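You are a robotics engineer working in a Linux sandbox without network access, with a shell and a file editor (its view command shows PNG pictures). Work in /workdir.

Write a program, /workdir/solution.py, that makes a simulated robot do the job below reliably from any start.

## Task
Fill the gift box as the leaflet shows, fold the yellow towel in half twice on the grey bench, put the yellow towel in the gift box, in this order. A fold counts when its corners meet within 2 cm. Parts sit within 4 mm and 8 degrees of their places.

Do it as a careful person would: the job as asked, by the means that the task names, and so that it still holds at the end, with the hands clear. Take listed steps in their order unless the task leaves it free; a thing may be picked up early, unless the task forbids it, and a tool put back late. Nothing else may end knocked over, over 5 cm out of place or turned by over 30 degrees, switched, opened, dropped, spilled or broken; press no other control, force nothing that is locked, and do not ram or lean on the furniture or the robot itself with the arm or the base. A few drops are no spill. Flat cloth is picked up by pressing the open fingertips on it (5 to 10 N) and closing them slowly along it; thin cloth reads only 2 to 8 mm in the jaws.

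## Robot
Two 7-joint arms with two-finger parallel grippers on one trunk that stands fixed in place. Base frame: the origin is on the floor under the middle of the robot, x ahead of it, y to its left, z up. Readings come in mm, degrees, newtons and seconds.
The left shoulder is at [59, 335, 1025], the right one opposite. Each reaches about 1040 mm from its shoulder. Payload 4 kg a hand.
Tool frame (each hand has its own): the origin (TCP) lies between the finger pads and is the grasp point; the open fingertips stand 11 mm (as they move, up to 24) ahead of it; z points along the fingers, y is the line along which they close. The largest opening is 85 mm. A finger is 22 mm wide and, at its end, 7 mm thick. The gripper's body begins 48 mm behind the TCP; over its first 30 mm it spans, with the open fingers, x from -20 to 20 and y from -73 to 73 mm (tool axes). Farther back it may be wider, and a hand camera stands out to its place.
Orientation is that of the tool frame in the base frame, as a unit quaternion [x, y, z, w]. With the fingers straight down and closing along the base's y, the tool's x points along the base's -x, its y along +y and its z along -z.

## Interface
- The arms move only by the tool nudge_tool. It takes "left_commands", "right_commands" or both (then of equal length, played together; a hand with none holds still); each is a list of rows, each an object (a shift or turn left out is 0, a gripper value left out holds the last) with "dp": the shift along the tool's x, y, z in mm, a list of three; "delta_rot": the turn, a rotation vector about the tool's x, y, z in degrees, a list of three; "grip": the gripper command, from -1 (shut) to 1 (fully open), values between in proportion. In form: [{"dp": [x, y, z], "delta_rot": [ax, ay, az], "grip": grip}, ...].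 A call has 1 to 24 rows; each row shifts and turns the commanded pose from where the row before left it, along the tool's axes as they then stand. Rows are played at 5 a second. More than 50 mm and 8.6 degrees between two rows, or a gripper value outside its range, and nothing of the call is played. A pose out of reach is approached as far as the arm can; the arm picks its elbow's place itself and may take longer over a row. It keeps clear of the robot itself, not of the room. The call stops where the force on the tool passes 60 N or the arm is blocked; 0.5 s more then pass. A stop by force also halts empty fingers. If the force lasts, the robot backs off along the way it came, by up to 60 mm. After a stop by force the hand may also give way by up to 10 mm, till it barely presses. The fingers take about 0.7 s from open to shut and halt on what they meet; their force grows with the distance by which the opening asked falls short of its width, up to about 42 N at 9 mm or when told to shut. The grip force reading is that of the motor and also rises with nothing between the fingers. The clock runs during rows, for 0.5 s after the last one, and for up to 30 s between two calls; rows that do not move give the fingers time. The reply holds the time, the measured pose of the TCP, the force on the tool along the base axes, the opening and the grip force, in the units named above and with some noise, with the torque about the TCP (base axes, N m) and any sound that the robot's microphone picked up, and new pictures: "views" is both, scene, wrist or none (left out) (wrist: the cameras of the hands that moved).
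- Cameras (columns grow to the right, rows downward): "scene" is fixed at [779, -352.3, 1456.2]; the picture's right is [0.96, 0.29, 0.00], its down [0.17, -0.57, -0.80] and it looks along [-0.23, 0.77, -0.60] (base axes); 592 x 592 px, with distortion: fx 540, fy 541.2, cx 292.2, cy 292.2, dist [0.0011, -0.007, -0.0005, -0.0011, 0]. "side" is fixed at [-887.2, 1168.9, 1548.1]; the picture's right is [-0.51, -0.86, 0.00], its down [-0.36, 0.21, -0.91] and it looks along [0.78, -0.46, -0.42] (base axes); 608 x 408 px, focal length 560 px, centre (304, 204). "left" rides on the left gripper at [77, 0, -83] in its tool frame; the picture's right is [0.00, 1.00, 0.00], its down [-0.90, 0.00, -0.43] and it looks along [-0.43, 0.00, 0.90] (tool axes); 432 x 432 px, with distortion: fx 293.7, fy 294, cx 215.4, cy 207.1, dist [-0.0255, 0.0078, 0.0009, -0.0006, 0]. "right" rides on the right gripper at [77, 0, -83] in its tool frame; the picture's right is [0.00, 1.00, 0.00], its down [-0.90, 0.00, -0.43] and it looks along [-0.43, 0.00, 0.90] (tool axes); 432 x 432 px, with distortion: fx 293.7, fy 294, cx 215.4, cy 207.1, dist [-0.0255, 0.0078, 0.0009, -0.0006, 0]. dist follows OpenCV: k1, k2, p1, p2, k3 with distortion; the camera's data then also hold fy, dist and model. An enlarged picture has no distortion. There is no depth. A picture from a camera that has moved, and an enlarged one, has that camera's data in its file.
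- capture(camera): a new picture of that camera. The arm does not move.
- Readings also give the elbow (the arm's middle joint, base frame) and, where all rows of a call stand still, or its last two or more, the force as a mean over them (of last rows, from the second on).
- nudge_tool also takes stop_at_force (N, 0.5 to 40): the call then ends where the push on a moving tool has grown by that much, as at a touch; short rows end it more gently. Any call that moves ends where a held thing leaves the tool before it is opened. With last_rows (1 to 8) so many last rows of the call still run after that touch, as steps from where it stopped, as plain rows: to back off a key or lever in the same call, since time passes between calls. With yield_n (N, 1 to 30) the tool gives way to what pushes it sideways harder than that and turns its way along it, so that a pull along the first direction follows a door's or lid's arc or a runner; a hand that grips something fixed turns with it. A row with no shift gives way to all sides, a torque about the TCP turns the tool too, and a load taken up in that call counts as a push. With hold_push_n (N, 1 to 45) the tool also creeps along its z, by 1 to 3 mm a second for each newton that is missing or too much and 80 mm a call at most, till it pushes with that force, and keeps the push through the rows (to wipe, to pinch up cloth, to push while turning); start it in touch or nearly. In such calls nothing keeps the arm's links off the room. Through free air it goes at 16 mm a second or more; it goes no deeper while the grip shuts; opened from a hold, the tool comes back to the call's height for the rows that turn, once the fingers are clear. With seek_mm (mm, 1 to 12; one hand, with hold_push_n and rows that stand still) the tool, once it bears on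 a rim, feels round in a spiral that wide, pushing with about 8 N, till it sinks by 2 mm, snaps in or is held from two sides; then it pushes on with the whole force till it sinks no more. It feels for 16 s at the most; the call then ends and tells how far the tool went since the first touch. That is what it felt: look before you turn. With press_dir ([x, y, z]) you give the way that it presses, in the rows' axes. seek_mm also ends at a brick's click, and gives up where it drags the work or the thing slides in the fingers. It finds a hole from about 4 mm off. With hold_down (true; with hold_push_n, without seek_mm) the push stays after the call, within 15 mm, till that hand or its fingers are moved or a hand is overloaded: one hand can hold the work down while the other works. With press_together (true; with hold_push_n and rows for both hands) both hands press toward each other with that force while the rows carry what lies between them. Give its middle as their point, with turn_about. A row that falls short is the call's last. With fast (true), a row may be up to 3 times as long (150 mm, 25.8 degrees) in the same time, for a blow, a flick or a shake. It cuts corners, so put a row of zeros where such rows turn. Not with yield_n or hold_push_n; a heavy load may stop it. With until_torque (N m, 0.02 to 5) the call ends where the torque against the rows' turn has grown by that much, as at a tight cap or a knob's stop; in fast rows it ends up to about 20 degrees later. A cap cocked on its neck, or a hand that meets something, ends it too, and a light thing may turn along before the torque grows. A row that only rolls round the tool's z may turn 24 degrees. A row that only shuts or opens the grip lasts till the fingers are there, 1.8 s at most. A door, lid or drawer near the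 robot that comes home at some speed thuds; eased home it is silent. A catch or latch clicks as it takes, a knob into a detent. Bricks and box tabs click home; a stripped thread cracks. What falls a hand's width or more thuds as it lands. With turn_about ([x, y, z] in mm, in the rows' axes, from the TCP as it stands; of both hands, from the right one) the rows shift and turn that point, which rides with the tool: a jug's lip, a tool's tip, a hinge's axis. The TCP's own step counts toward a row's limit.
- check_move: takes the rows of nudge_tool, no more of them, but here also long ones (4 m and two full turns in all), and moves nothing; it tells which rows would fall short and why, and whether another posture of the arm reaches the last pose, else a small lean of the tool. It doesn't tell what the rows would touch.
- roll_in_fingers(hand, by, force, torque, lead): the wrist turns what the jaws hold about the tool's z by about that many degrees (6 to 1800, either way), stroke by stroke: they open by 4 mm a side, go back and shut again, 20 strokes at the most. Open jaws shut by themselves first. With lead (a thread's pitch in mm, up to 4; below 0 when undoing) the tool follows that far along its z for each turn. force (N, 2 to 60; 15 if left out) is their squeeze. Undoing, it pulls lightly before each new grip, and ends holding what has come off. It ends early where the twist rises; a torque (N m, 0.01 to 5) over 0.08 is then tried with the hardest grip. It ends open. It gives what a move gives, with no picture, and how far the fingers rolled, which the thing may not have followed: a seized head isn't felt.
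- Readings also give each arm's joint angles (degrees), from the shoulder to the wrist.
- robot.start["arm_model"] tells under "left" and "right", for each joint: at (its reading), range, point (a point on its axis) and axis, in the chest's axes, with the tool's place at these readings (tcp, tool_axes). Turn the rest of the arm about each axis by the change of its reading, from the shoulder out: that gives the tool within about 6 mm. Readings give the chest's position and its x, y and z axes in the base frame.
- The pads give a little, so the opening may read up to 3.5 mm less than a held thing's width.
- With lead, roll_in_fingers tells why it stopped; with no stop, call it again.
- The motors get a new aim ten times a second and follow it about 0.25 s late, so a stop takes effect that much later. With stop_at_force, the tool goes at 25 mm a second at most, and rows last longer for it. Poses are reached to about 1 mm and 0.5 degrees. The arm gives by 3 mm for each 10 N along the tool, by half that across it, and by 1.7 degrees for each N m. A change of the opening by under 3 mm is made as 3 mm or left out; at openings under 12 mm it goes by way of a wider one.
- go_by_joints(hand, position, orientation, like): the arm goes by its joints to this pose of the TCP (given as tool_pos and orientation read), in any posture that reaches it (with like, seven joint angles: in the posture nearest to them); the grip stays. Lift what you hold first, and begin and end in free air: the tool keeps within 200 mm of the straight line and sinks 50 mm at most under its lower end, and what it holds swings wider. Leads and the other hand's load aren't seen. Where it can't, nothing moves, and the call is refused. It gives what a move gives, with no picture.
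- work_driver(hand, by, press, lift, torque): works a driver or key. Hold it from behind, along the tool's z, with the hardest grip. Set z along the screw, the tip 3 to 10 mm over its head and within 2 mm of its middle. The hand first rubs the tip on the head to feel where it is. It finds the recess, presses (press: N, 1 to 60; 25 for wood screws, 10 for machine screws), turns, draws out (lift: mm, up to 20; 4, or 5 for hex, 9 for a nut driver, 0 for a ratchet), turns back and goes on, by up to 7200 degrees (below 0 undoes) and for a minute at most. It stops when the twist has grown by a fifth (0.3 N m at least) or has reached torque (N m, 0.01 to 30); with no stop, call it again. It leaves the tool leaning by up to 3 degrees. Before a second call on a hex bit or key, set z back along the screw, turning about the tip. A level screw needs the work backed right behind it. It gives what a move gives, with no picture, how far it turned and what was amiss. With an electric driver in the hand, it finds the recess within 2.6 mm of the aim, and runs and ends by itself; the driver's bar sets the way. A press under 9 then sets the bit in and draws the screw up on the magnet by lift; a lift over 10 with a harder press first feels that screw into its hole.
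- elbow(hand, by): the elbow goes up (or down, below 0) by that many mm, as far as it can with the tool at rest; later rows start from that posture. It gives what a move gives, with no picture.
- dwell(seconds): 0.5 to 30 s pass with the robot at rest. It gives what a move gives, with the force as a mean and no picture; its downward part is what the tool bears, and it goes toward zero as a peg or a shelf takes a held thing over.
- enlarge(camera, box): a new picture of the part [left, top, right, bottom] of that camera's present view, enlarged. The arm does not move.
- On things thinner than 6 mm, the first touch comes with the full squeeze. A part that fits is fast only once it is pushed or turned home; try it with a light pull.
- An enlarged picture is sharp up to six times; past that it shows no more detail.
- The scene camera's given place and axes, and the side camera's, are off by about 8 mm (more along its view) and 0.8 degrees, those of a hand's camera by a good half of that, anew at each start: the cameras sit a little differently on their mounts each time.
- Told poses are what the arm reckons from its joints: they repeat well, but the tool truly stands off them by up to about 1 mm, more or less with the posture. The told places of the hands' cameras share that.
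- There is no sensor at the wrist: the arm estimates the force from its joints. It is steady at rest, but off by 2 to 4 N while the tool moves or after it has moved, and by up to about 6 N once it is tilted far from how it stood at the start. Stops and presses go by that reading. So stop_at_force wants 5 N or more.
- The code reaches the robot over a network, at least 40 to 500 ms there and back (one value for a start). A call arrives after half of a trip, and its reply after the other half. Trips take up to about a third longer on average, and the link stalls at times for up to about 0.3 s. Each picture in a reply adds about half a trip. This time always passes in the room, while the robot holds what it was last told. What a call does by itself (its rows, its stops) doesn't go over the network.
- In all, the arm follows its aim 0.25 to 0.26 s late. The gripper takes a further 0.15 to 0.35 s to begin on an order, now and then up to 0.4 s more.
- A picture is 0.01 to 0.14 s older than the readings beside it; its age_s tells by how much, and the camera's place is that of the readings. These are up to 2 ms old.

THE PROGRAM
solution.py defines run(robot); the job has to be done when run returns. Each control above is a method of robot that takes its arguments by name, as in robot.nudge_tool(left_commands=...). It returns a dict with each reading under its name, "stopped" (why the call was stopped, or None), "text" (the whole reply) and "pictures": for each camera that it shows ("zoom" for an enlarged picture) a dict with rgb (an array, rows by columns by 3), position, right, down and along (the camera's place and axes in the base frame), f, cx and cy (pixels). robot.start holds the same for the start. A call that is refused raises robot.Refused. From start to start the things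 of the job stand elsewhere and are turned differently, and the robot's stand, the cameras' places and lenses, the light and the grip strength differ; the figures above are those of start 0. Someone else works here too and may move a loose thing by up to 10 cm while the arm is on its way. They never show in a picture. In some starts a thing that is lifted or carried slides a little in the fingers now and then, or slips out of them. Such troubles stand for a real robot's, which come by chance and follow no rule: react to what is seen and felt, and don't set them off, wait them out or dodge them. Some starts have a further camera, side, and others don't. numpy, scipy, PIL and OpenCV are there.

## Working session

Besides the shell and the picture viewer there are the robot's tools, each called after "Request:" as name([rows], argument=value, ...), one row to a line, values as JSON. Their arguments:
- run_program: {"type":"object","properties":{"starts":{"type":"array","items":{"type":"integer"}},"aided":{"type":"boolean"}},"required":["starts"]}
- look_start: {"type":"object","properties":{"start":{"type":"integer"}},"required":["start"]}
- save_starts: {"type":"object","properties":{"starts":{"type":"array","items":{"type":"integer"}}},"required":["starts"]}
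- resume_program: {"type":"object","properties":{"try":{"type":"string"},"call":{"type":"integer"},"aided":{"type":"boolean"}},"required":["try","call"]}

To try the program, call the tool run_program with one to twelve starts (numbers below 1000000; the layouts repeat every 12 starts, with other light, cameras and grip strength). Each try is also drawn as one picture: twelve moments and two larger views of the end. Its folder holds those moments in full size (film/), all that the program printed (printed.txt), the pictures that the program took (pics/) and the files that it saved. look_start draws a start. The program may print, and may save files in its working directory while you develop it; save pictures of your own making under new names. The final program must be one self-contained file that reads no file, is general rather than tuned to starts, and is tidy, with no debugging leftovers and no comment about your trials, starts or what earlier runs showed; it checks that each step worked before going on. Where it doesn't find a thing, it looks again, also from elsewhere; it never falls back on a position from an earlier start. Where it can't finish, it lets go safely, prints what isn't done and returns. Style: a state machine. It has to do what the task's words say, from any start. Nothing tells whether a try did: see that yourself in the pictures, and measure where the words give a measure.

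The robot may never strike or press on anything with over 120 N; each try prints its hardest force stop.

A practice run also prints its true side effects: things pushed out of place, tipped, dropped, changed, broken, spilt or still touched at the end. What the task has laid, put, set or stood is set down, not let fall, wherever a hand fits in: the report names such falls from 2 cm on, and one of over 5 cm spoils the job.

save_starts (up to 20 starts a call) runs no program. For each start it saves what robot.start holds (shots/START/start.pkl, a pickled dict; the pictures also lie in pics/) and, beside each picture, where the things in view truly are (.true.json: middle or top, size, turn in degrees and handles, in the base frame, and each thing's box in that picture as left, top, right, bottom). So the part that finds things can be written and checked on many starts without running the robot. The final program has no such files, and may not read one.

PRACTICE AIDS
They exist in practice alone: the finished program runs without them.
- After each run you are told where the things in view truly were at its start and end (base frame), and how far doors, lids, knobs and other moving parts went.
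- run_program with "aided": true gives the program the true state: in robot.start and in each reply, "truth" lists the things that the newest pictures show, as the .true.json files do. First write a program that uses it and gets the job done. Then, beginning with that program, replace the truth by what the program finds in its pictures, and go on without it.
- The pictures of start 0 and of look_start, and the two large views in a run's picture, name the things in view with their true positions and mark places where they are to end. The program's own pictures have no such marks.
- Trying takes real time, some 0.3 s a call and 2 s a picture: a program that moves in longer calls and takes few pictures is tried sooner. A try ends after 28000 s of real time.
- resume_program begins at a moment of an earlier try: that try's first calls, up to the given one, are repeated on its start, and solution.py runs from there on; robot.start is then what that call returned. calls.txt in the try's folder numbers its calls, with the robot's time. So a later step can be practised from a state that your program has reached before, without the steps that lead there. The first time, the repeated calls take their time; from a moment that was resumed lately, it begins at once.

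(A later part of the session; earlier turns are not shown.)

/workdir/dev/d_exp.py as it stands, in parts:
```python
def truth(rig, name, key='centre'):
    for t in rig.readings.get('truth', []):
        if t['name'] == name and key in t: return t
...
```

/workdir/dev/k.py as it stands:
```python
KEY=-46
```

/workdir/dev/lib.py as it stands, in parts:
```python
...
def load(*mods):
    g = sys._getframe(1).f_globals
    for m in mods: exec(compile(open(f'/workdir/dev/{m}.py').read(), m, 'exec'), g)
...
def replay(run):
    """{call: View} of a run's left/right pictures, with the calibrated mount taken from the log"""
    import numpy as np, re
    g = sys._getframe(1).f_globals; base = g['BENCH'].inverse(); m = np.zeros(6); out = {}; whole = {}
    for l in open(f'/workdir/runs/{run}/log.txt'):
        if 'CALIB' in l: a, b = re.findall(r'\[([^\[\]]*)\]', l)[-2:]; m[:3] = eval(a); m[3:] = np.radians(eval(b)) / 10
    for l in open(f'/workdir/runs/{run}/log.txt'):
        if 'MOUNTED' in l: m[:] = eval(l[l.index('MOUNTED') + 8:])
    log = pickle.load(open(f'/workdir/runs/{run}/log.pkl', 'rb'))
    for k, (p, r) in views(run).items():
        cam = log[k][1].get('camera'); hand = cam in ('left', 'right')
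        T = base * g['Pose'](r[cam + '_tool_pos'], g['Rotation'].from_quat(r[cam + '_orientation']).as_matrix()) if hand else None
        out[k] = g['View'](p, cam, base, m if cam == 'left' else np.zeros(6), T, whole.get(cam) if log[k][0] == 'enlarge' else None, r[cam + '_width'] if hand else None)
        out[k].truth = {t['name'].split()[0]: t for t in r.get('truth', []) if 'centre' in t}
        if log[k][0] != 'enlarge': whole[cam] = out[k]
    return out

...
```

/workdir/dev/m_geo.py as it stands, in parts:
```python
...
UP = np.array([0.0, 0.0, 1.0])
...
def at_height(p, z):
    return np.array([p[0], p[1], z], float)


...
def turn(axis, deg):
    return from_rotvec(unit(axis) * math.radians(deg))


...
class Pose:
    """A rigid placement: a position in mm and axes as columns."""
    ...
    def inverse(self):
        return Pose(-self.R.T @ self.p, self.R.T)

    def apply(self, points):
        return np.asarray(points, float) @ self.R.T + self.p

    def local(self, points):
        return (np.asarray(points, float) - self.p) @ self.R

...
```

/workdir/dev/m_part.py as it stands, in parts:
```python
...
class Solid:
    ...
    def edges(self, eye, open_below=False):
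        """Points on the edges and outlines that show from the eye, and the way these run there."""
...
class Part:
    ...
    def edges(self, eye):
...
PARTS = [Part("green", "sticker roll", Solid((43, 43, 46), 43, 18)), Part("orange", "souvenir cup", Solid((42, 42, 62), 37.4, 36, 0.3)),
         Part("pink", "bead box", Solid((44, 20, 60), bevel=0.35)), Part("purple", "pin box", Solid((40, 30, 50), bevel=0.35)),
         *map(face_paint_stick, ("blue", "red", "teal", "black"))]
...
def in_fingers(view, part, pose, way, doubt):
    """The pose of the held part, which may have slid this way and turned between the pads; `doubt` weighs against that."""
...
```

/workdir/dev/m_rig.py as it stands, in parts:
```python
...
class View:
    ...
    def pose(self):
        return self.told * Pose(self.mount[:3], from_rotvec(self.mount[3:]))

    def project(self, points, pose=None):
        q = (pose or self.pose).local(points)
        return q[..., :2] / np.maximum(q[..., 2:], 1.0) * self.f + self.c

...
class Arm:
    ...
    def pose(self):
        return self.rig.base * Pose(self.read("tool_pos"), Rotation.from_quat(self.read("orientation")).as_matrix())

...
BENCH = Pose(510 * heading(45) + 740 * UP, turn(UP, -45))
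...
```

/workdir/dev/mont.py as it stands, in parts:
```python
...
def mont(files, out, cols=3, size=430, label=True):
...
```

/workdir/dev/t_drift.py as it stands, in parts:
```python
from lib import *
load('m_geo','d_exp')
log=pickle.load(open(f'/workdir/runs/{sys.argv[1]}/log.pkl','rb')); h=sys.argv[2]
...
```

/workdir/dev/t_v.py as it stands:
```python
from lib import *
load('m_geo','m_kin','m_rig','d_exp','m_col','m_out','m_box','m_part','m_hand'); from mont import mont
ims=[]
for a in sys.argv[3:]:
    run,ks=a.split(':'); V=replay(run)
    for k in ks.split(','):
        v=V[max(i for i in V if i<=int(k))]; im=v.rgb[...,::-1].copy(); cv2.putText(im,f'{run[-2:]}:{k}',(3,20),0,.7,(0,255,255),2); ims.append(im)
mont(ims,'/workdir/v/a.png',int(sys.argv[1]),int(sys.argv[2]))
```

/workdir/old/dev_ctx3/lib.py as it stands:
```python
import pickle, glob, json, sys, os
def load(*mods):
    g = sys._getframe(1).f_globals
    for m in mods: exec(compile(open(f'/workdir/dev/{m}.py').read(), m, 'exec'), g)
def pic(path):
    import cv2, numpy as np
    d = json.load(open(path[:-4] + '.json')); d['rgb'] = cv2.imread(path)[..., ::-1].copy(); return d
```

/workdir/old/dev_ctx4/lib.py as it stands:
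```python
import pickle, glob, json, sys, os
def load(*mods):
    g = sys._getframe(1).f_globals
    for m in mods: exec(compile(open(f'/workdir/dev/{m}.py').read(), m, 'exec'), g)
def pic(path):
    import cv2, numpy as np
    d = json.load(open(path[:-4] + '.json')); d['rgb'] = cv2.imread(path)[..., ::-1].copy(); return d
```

```bash
cd /workdir/dev; sed -i "s/load('m_geo','d_exp')/load('m_geo','m_kin','m_rig','d_exp')/" cc cl; ./cc 036_start28 361 385 | grep -v 'cap\|enl'; echo; ./cc 036_start26 319 350 | grep -v 'cap\|enl'; python3 t_v.py 5 400 036_start28:369,380,384,464,471 036_start33:346,391,431,438 036_start32:362
```

```text
361 523 nud L[-152,61,439] w3.6  stopped [[76,51,440],[74,147,69],[-182,119,71],[-146,69,439]]
362 524 nud L[-145,61,440] w3.6   [[79,51,440],[86,138,67],[-174,108,71],[-139,69,440]]
363 528 nud L[-171,64,262] w3.6 R[49,65,261] w3.6   [[52,57,263],[43,13,-92],[-165,25,3],[-161,77,264]]
364 532 nud L[-171,169,35] w3.6 R[48,170,35] w3.6   [[52,162,35],[83,45,3],[-196,35,3],[-168,174,34]]
365 534 nud L[-171,169,35] w49.7 R[48,169,36] w49.9   [[78,150,20],[83,45,3],[-196,35,3],[-187,148,11]]
366 536 nud L[-171,170,165] w49.7 R[48,122,148] w49.9   [[78,150,20],[83,45,3],[-196,35,3],[-187,148,11]]
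367 538 nud R[109,-55,143] w49.9   [[78,150,20],[83,45,3],[-196,35,3],[-187,148,11]]
368 540 nud L[-60,106,273] w85.3   [[78,150,20],[83,45,3],[-196,35,3],[-187,148,11]]
370 544 nud L[-181,47,75] w50.4   [[78,150,20],[83,45,3],[-196,35,3],[-187,148,11]]
371 547 nud R[70,54,75] w49.9   [[78,150,20],[83,45,3],[-196,35,3],[-187,148,11]]
372 549 nud L[-181,46,20] w50.4 R[68,54,19] w49.9   [[78,150,20],[83,45,3],[-196,35,3],[-187,148,11]]
373 551 nud L[-181,47,0] w50.4  stopped [[78,150,20],[83,45,3],[-195,36,3],[-187,148,11]]
374 552 nud R[68,55,4] w49.9  stopped [[78,150,20],[83,45,3],[-195,36,3],[-187,148,11]]
375 556 nud L[-181,49,4] w9.9 R[68,57,3] w11.7  stopped [[78,151,20],[82,54,3],[-194,45,5],[-186,131,9]]
376 558 nud L[-185,51,199] w12.0 R[63,50,200] w11.7   [[42,98,19],[-7,-1,3],[-209,-43,-22],[-216,49,9]]
377 561 nud L[-186,9,400] w12.0 R[64,9,399] w11.7   [[42,98,19],[-7,-1,3],[-209,-43,-22],[-216,49,9]]
378 566 nud L[-188,254,229] w12.0 R[65,256,229] w11.7   [[42,98,19],[-7,-1,3],[-209,-43,-22],[-216,49,9]]
379 567 nud L[-185,273,180] w12.0 R[63,272,180] w11.7   [[42,98,19],[-7,-1,3],[-209,-43,-22],[-216,49,9]]
381 570 nud L[-184,8,399] w12.0 R[64,9,400] w11.7   [[42,98,19],[-7,-1,3],[-209,-43,-22],[-216,49,9]]
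382 575 nud L[-186,256,227] w12.0 R[63,256,228] w11.7   [[42,98,19],[-7,-1,3],[-209,-43,-22],[-216,49,9]]
383 576 nud L[-185,272,181] w12.0 R[64,272,179] w11.7   [[42,98,19],[-7,-1,3],[-209,-43,-22],[-216,49,9]]
385 582 nud L[-151,189,45] w12.0 R[30,190,46] w11.7   [[42,98,19],[-7,-1,3],[-209,-43,-22],[-216,49,9]]

319 475 nud L[-103,61,441] w3.5  stopped [[125,48,441],[139,51,93],[-107,164,73],[-98,68,442]]
320 475 nud L[-96,61,440] w3.5   [[128,48,441],[146,54,93],[-97,167,73],[-92,67,441]]
321 479 nud L[-121,65,261] w3.5 R[101,65,261] w3.8   [[105,54,263],[86,-74,-46],[-129,44,3],[-112,75,264]]
322 483 nud L[-121,170,34] w3.5 R[99,169,35] w3.8   [[103,159,36],[139,43,3],[-139,34,3],[-119,173,35]]
323 484 nud L[-121,171,35] w49.9 R[102,170,35] w50.6   [[129,147,11],[139,43,3],[-139,34,3],[-135,147,9]]
324 486 nud L[-122,171,165] w50.6 R[101,122,146] w50.6   [[129,147,11],[139,43,3],[-139,34,3],[-135,147,9]]
325 487 nud R[159,-55,146] w50.6   [[129,147,11],[139,43,3],[-139,34,3],[-135,147,9]]
326 489 nud L[-10,108,274] w85.1   [[129,147,11],[139,43,3],[-139,34,3],[-135,147,9]]
328 492 nud L[-127,45,75] w49.9   [[129,147,11],[139,43,3],[-139,34,3],[-135,147,9]]
329 494 nud R[126,51,73] w50.6   [[129,147,11],[139,43,3],[-139,34,3],[-135,147,9]]
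330 495 nud L[-127,47,20] w49.9 R[125,52,21] w50.6   [[129,147,11],[139,43,3],[-139,34,3],[-135,147,9]]
331 497 nud L[-126,46,-1] w50.6  stopped [[129,147,11],[139,43,3],[-139,34,3],[-135,147,9]]
332 499 nud R[126,52,1] w50.6  stopped [[129,147,11],[139,43,3],[-139,34,3],[-135,147,9]]
333 504 nud L[-125,47,4] w4.8 R[125,57,2] w3.8   [[129,138,11],[137,56,3],[-137,46,5],[-134,128,9]]
334 506 nud L[-136,51,197] w3.8 R[115,49,191] w3.8   [[118,72,101],[127,49,190],[-148,51,198],[-106,156,7]]
335 508 nud L[-136,10,401] w3.8 R[116,11,401] w3.8   [[129,-58,15],[128,10,400],[-148,9,402],[-143,-38,17]]
336 513 nud L[-135,256,230] w3.8 R[115,256,230] w3.5   [[129,51,3],[127,256,229],[-146,256,232],[-147,59,3]]
337 515 nud L[-135,272,181] w3.8 R[115,273,180] w3.5   [[129,51,3],[127,273,179],[-146,271,183],[-147,59,3]]
339 518 nud L[-134,186,99] w3.8 R[116,170,100] w3.5   [[129,51,3],[128,170,99],[-146,186,101],[-147,59,3]]
341 520 nud L[-137,135,55] w3.8 R[113,122,55] w3.8   [[129,51,3],[125,121,54],[-149,136,57],[-147,59,3]]
344 521 nud L[-141,107,32] w3.8 R[108,92,31] w3.8   [[129,51,3],[121,90,31],[-153,107,34],[-147,59,3]]
347 523 nud L[-142,89,22] w3.8 R[109,75,23] w3.8   [[129,51,3],[121,73,22],[-153,90,24],[-146,58,3]]
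348 524 nud L[-142,70,34] w49.6 R[109,55,35] w50.6   [[129,51,3],[120,48,8],[-154,63,8],[-147,57,3]]
349 525 nud L[-142,69,129] w49.6 R[108,39,128] w50.6   [[129,51,3],[120,48,8],[-154,63,8],[-147,57,3]]
350 527 nud R[160,-55,145] w50.6   [[129,51,3],[120,48,8],[-154,63,8],[-147,57,3]]
```

View /workdir/v/a.png

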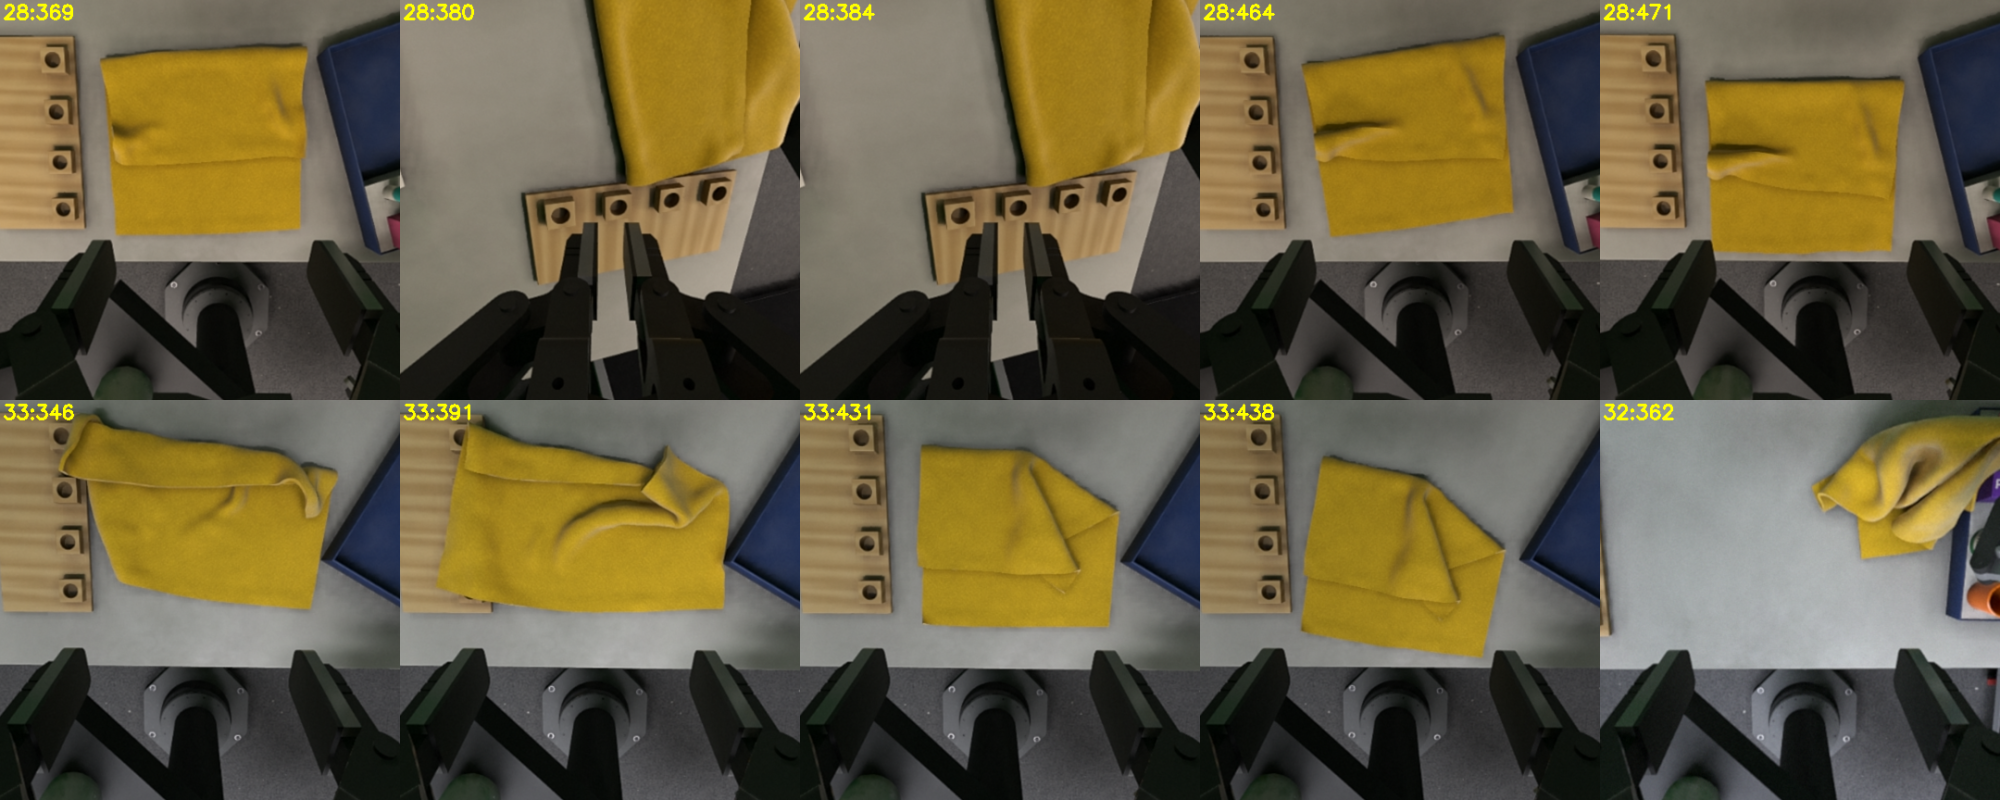

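```bash
cd /workdir; awk '{n=substr($1,2)+0} n>=373 && n<=376' runs/036_start28/log.txt | cut -c1-520; for s in 24 26 28 29 32 33; do echo == $s; grep -h 'hold_push' runs/036_start$s/log.txt | grep stopped | cut -c1-60,200-420; done; python3 - <<'E'
import pickle
log=pickle.load(open('/workdir/runs/036_start28/log.pkl','rb'))
print(log[375][2]['text'])
E
```

```text
[373 550.8]   . nudge {'stop_at_force': 5} l[265.8, 521.4, 763.8] w50.4 F[-0.8, -1.1, 2.3] J[-43, 32, 0, 139, 3, 7, 84] stopped in row 6 (left hand): the force on the tool changed by as much as was asked; the commanded pose now lies on the row's line, as far along as the tool got  (5s)
[374 552.5]   . nudge {'stop_at_force': 5} r[444.2, 347.4, 767.0] w49.9 F[0.1, 2.2, 2.3] J[59, 76, -13, 25, 17, 68, 71] stopped in row 6 (right hand): the force on the tool changed by as much as was asked; the commanded pose now lies on the row's line, as far along as the tool got  (6s)
[375 556.1]   . nudge {'hold_push_n': 7.0} l[266.7, 522.4, 767.6] w9.9 F[-0.6, -0.6, 2.7] J[-43, 31, 0, 139, 3, 8, 84] r[445.3, 348.7, 766.4] w11.7 F[0.8, 1.5, 1.2] J[59, 76, -13, 25, 17, 68, 71] stopped in row 6 (right hand): the held thing left the tool; the commanded pose is now the measured one  (16s)
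[375 556.1] PINCH left w 9.9 [-181.0, 49.0, 4.0] lean 2.4 c2[-14, -4, 1] True
[375 556.1] PINCH right w 11.7 [68.0, 57.0, 3.0] lean 12.3 c1[14, -2, 0] True
[375 556.1] TOOK [-194.5, 33.4, 4.0] [83.4, 41.2, 4.0] [[78,151,20],[82,54,3],[-194,45,5],[-186,131,9]]
[376 558.5]   . nudge  l[265.5, 527.8, 963.4] w12.0 F[-0.6, 0.1, -0.9] J[-48, 3, -4, 120, 0, 57, 88] r[432.0, 343.2, 961.0] w11.7 F[-0.6, 0.5, 1.6] J[61, 49, -9, 54, 22, 50, 59]   (10s)
== 24
== 26
== 28
[375 556.1]   . nudge {'hold_push_n': 7.0} l[266.7, 522.4, 7pped in row 6 (right hand): the held thing left the tool; the commanded pose is now the measured one  (16s)
== 29
== 32
== 33
clock: 556.1
left_tool_pos: [266.7, 522.4, 767.6]
left_orientation: [0.929, -0.37, 0.007, -0.02]
left_force: [-0.6, -0.6, 2.7]
left_mean force: [0.7, 1.13, 7.38]
left_ft_torque: [0.14, -0.17, 0.09]
left_width: 9.9
left_finger_force: 2.7
left_joint angles: [-43.0, 30.7, -0.2, 139.2, 2.9, 7.7, 83.5]
left_elbow: [213.1, 481.0, 1386.1]
right_tool_pos: [445.3, 348.7, 766.4]
right_orientation: [0.369, 0.923, 0.1, 0.039]
right_force: [0.8, 1.5, 1.2]
right_mean force: [-0.26, -1.09, 5.15]
right_ft_torque: [-0.29, 0.01, -0.14]
right_width: 11.7
right_finger_force: 0.0
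right_joint angles: [59.2, 76.5, -13.1, 24.7, 17.0, 67.8, 70.7]
right_elbow: [274.0, 17.9, 1125.0]
left joints allow a turn about the tool's z of: [170.0, -340.0]
right joints allow a turn about the tool's z of: [250.0, -110.0]
chest position: [-0.0, -0.2, 1024.7]
chest axes: [[1.0, 0.0, 0.0001], [0.0, 1.0, 0.0001], [-0.0001, -0.0001, 1.0]]
stopped in row 6 (right hand): the held thing left the tool; the commanded pose is now the measured one
```

```bash
cd /workdir/dev; ./lg 036_start29 'black \|TROUBLE\|CALIB' 110 | head -40; ./lo 036_start29 100 200 150 'Traceback\|^  \|^$\|SEEBOX\|FINDBOX\|BOX \|^\[[0-9 .]*\] [a-z]* \[' | grep -n '' | sed -n '1,60p' | cut -d: -f2- 
```

```text
[104 180.2] IN (0,0) stopped in row 1 [-0.6,-0.1,1.1] [-1.7,-1.1,2.9]
[108 185] SITS green [0.06,0] 0.30 [0.1,0.1,-1.5] 1.6
[112 193.2] TAKE orange cost 3.5 tilt 60 down 32 open 64 edges 0.49 [-0.4,0.6,0] err[-0.8,0.7,-0.1] tilt 87.9/88
[117 203.3] GRIP 41.3 for 42 18.1 [0.1,-1.2,1.7] [0.4,0.3,-0.5]
[122 211.9] HOLD 0.30 0.45 [0,-0.2,0.1] [-0.7,0.2,-0.7] 2.8
[122 211.9] HELD prior err[0.8,-0.7,1.5] tilt 0.4/1 fit err[0.9,-1.6,1.3] tilt 2.7/1
[127 221.4] IN (0,0) stopped in row 5 [-1,-0.2,21.3] [-0.3,-0.4,1.6]
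[131 224] HOLD 0.35 0.45 [0.3,0.1,0.4] [0.9,-0.2,1.3] 2
[131 224] HELD prior err[0.4,-1.2,0.1] tilt 0.2/3 fit err[0.3,0.4,0.4] tilt 1.9/3
[133 229.8] IN (0,0) stopped in row 6 [-1.2,0.1,16.1] [0.1,1.3,2]
[136 235.2] IN (1.5,0) stopped in row 7 [0.5,-0,16.7] [-0.6,3.6,2.2]
[139 239.7] IN (-1.5,0) stopped in row 7 [-0.9,-1.5,17.3] [-1.7,-0.3,3.4]
[142 243.8] IN (0,1.4) stopped in row 5 [-1.8,0.7,20.3] [-3.3,1.4,3.3]
[145 248.6] IN (0,-1.4) stopped in row 7 [1.2,-1.4,19.1] [-0.3,0.1,2.9]
[148 253.1] IN (3,0) stopped in row 6 [-0.3,1.9,19.1] [-1.3,1.6,2.6]
[151 257.4] IN (-3,0) stopped in row 5 [-0.7,-2.7,18.4] [-3.5,0,1.9]
[154 262.2] IN (1.8,1.5) stopped in row 7 [-0.7,1.1,18.7] [-2.1,0.9,3]
[157 266.7] IN (-1.8,-1.5) stopped in row 7 [0.4,-2.6,17.4] [-1.2,0.6,2.9]
[160 271.3] IN (1.8,-1.5) stopped in row 6 [1,1.6,18.3] [-4,0.4,2.4]
[163 276.3] IN (-1.8,1.5) stopped in row 8 [-2.4,-2.5,16.6] [-1.6,2.8,4.8]
[166 280.6] IN (4.5,0) stopped in row 6 [0.5,3.3,18.7] [-1.1,0,2.9]
[169 285.2] IN (-4.5,0) stopped in row 7 [-1.2,-5.2,15.9] [-2.1,0.9,3.4]
[171 288.2] TROUBLE put_in the souvenir cup does not go into its pocket
[178 299.2] HOLD 0.12 0.16 [-0,0,0] [-0.6,0,0.6] 0.7
[178 299.2] HELD prior err[0.7,8.2,-2.4] tilt 0.2/18 fit err[0.7,8.2,-2.4] tilt 0.2/18
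[183 309.1] IN (0,0) stopped in row 7 [-1.2,-0.6,17.2] [-1.6,2.1,1.7]
[187 312.6] HOLD 0.08 0.15 [-0.1,0,-0.2] [-0.4,0,-1] 1
[187 312.6] HELD prior err[1.2,9.3,-2.4] tilt 0.3/20 fit err[1.2,9.3,-2.4] tilt 0.3/20
[189 317.9] IN (0,0) stopped in row 7 [-1,-0.4,17.3] [-0.2,2.6,1.9]
[192 322.6] IN (1.5,0) stopped in row 8 [-0.2,0.4,17.2] [-0.9,2.8,2.5]
[195 327.6] IN (-1.5,0) stopped in row 8 [-1.2,-2.3,16.4] [0.5,-0.2,2.3]
[198 332.5] IN (0,1.4) stopped in row 7 [-1.4,-1,16.8] [-1.7,0.7,2.8]ls: cannot access 'runs/036_start29_*': No such file or directory
```

```bash
cd /workdir/dev; grep -h 'black \|TROUBLE\|CALIB' ../runs/036_start29/log.txt | grep -v '  \. ' | sed 's/, /,/g' | cut -c1-120 | head -30;  python3 - <<'E'
from lib import *
load('m_geo','m_kin','m_rig','d_exp','m_col','m_out','m_box','m_part','m_hand')
log=pickle.load(open('/workdir/runs/036_start29/log.pkl','rb'))
last=None
for i,(n,k,r) in enumerate(log[:172]):
    T={t['name'].split()[0]:t for t in r.get('truth',[]) if 'centre' in t}
    if i>=116 and n in('capture','enlarge') and 'orange' in T:
        g=T['gift']; b=BENCH.inverse()*Pose(at_height(g['centre'],740),turn(UP,g['yaw']))
        print(i,n,(b.local(BENCH.local(T['orange']['centre']))-[-117,-100.5,45]).round(1),T['orange']['tilt'],b.p.round(1),g['yaw'])
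E
grep -h 'SEEBOX\|BOX ' ../runs/036_start29/log.txt | head -12 | cut -c1-100; python3 t_v.py 4 400 036_start29:121,122,125,130 036_start24:156
```

```text
[22 41.8] CALIB [0.79,0.58,0.76,0.58,0.72] [377.6,208.5,-0.8] -171.4 [-1.2,2.5,-6.7] [-3.9,2.3,-3.4]
[84 122.1] black [1.18,0.57,0.57,0.69,1.16]
[84 122.1] black [-2.26,-0.59,-0.55,-2.12,-0.39]
[84 122.1] black [-0.13,-0.15,-0.22]
[171 288.2] TROUBLE put_in the souvenir cup does not go into its pocket
[227 379.7] TROUBLE aim_again the souvenir cup does not go into its pocket
[239 405.7] TROUBLE take the souvenir cup is not where it was
[261 437.3] black [1.19,0.54,0.54,0.71,1.19]
[261 437.3] black [-2.21,0.05,-0.51,-0.6,-0.22]
[297 519.9] TROUBLE put_in the left arm finds no way to the place
[423 760.2] black [1.18,0.55,0.55,0.52,0.69,1.18]
[440 794.2] black [-1.96,-2.12,-0.38,-0.42]
[440 794.2] black [-1.34,0.15,-1.15,0.19,0.1,-1.45]
[463 836.5] black [0.87,0.87,1.08,0.89,0.81]
[463 836.5] black [0.99,-0.52,-0.54,-0.16,0.9]
[463 836.5] black [0.36,0.34,-0.44,0.51,0.52]
[481 869.6] black [0.94,0.61,0.59,0.4,0.94]
[481 869.6] black [-1.47,0.54,0.5,0.55,0.28]
[496 895.1] black [0.59,0.58,0.38,0.42,0.24,0.76]
[513 921.5] black [0.44,0.45,0.95,0.95,0.93]
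[513 921.5] black [0.87,0.72,0.9,0.8,1.02]
[534 950.0] black [0.72,0.81,0.62,0.7,0.99]
[534 950.0] black [0.59,0.31,0.36,0.6,1.02]
[534 950.0] black [0.28,0.38,0.37,0.35,0.18]
[534 950.0] TROUBLE choose the black face paint stick was not found
[552 985.9] black [1.19,0.55,0.52,0.52,0.69,1.18]
[552 985.9] black [-0.1,-0.22]
[570 1021.6] black [0.77,0.71,0.47,0.44,0.51]
[594 1070.6] black [0.89,1.1,1.1,0.45,0.84]
[594 1070.6] black [0.99,1.01,-0.34,-0.34,0.97]
121 capture [-1.2 -3.9 89. ] 1 [376.9 207.7   0. ] 144.0
122 enlarge [-1.2 -3.9 89. ] 1 [376.9 207.7   0. ] 144.0
125 capture [ 0.1 -0.5 32. ] 3 [376.9 207.7   0. ] 144.0
130 capture [-1.3 -0.3 29. ] 3 [376.9 207.7   0. ] 144.0
131 enlarge [-1.3 -0.3 29. ] 3 [376.9 207.7   0. ] 144.0
[4 10.5] FINDBOX [(0.39, 284), (0.05, 284), (0.05, 284)]
[7 15.2] FINDBOX [(0.49, 284), (0.04, 252), (0.08, 284)]
[7 15.2] BOX [376.4, 213.1, 0.0] -171.8
[98 169.5] SEEBOX 0.90 of 100 [-0.3, -0.2, 0.0] -0.6
[102 174.6] SEEBOX 0.52 of 88 [0.1, -0.4, 0.0] 0.4
[108 185.0] SEEBOX 0.89 of 122 [0.2, 0.2, 0.0] -0.2
[121 211.9] SEEBOX 1.00 of 8 [-0.3, 0.9, 0.0] -0.9
[125 217.4] SEEBOX 1.00 of 1 [0.1, 0.3, 0.0] 1.1
[130 224.0] SEEBOX 0.00 of 1 [0.0, 0.0, 0.0] 0.0
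[174 292.9] FINDBOX [(0.61, 238), (0.02, 249), (0.03, 179), (0.61, 238)]
[174 292.9] BOX [376.0, 208.1, -0.8] -171.2
[177 299.2] SEEBOX 0.23 of 13 [17.2, -10.1, 0.0] 111.6
```

View /workdir/v/a.png

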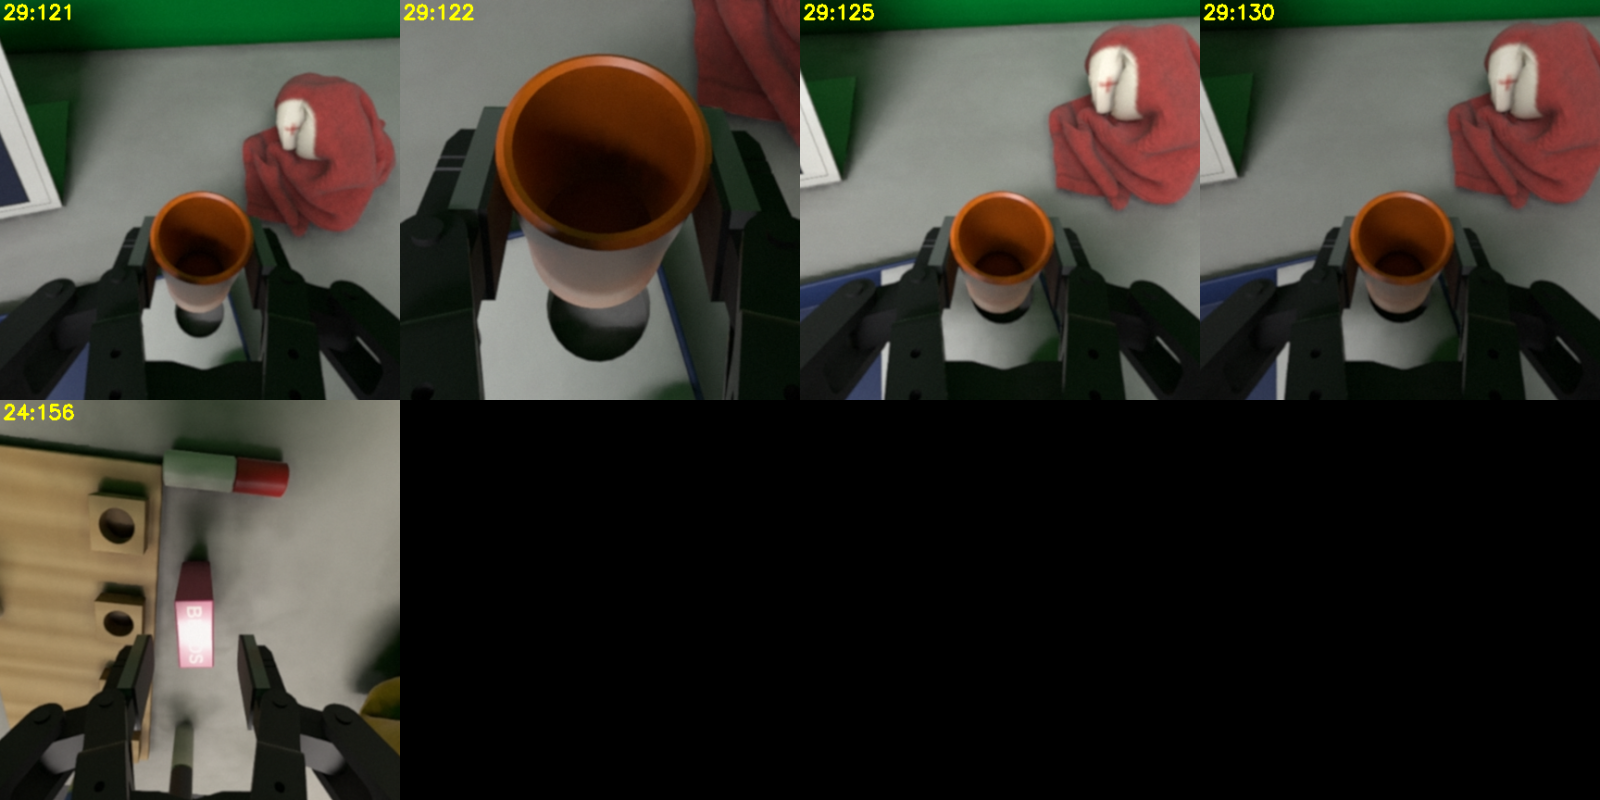

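```bash
cd /workdir/dev; cat > t_cup.py <<'E'
from lib import *
load('m_geo','m_kin','m_rig','d_exp','m_col','m_out','m_box','m_part','m_hand'); from mont import mont
note=lambda *a: print(*[np.round(x,1) if isinstance(x,(np.ndarray,float)) else x for x in a])
ims=[]; cup=PARTS[1]
import re
for run in sys.argv[1:]:
    V=replay(run); ks=[int(l[1:].split()[0]) for l in open(f'/workdir/runs/{run}/log.txt') if 'HOLD' in l]
    on=[l for l in open(f'/workdir/runs/{run}/log.txt') if ' TAKE ' in l]
    k0=[int(l[1:].split()[0]) for l in on if 'orange' in l][0]; k=min(x for x in ks if x>k0)
    v=V[k]; t=v.truth['orange']; pose=Pose(BENCH.local(t['centre'])); print(run,k,t['tilt'])
    seen=in_fingers(v,cup,pose,UP,0.12)
    im=cv2.resize(v.rgb[...,::-1],None,fx=2,fy=2,interpolation=cv2.INTER_CUBIC)
    for P,c in((pose,(255,0,0)),(seen,(0,255,0))):
        for q in v.project(P.apply(cup.edges(P.local(v.pose.p))[0])): cv2.circle(im,tuple((2*q+.5).round().astype(int)),2,c,-1)
    ims.append(im)
mont(ims,'/workdir/v/a.png',3,640)
E
python3 t_cup.py 036_start29 036_start26 036_start28 036_start32 036_start33 036_start24
```

```text
036_start29 122 1
HOLD 0.42 0.49 [ 0.2  0.2 -0. ] [ 0.5  0.1 -0.4] 0.3
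036_start26 117 1
HOLD 0.22 0.49 [-0.2  0.2 -0.4] [-1.   0.3 -0.5] 1.7
036_start28 117 0
HOLD 0.37 0.41 [0.1 0.1 0.1] [0.  0.2 0.3] 0.3
036_start32 115 0
HOLD 0.45 0.49 [-0.  -0.4 -0.2] [ 0.  -0.4 -0.3] 0.1
036_start33 116 0
HOLD 0.15 0.31 [-0.2  0.  -0.1] [ 1.6  0.  -1.4] 0.4
036_start24 140 1
HOLD 0.20 0.56 [-0.3  0.3 -0.7] [ 0.1  0.3 -1.8] 0.3
```

```bash
cd /workdir/dev; ls; wc -l m_*.py d_*.py x*.py k.py
```

```text
cc
cl
d_exp.py
d_lim.py
d_rec.py
e20.py
e21.py
e22.py
e23.py
e30.py
e31.py
e32.py
e40.py
fake.py
fits030.pkl
fits030b.pkl
fits030c.pkl
k.py
lg
lib.py
lo
m_box.py
m_cloth.py
m_col.py
m_geo.py
m_hand.py
m_job.py
m_job1.py
m_kin.py
m_out.py
m_pack.py
m_part.py
m_plan.py
m_rig.py
mj
mk
mont.py
mounts029.pkl
mounts030.pkl
mx
pk
t_b.py
t_b2.py
t_c.py
t_c2.py
t_c3.py
t_carry.py
t_cup.py
t_cv.py
t_d.py
t_d2.py
t_drift.py
t_f.py
t_f2.py
t_fb.py
t_g.py
t_g2.py
t_h.py
t_h2.py
t_h3.py
t_hem.py
t_l.py
t_last.py
t_lay.py
t_m.py
t_m2.py
t_ne.py
t_p.py
t_q.py
t_q2.py
t_rc.py
t_s.py
t_s2.py
t_sw.py
t_tab.py
t_v.py
x1.py
x2.py
x3.py
x_base.py
   119 m_box.py
   403 m_cloth.py
    79 m_col.py
   109 m_geo.py
    44 m_hand.py
   236 m_job.py
    92 m_job1.py
   109 m_kin.py
   136 m_out.py
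   314 m_pack.py
   400 m_part.py
   141 m_plan.py
   246 m_rig.py
    30 d_exp.py
     1 d_lim.py
    43 d_rec.py
    20 x1.py
    44 x2.py
     8 x3.py
    18 x_base.py
     1 k.py
  2593 total
```

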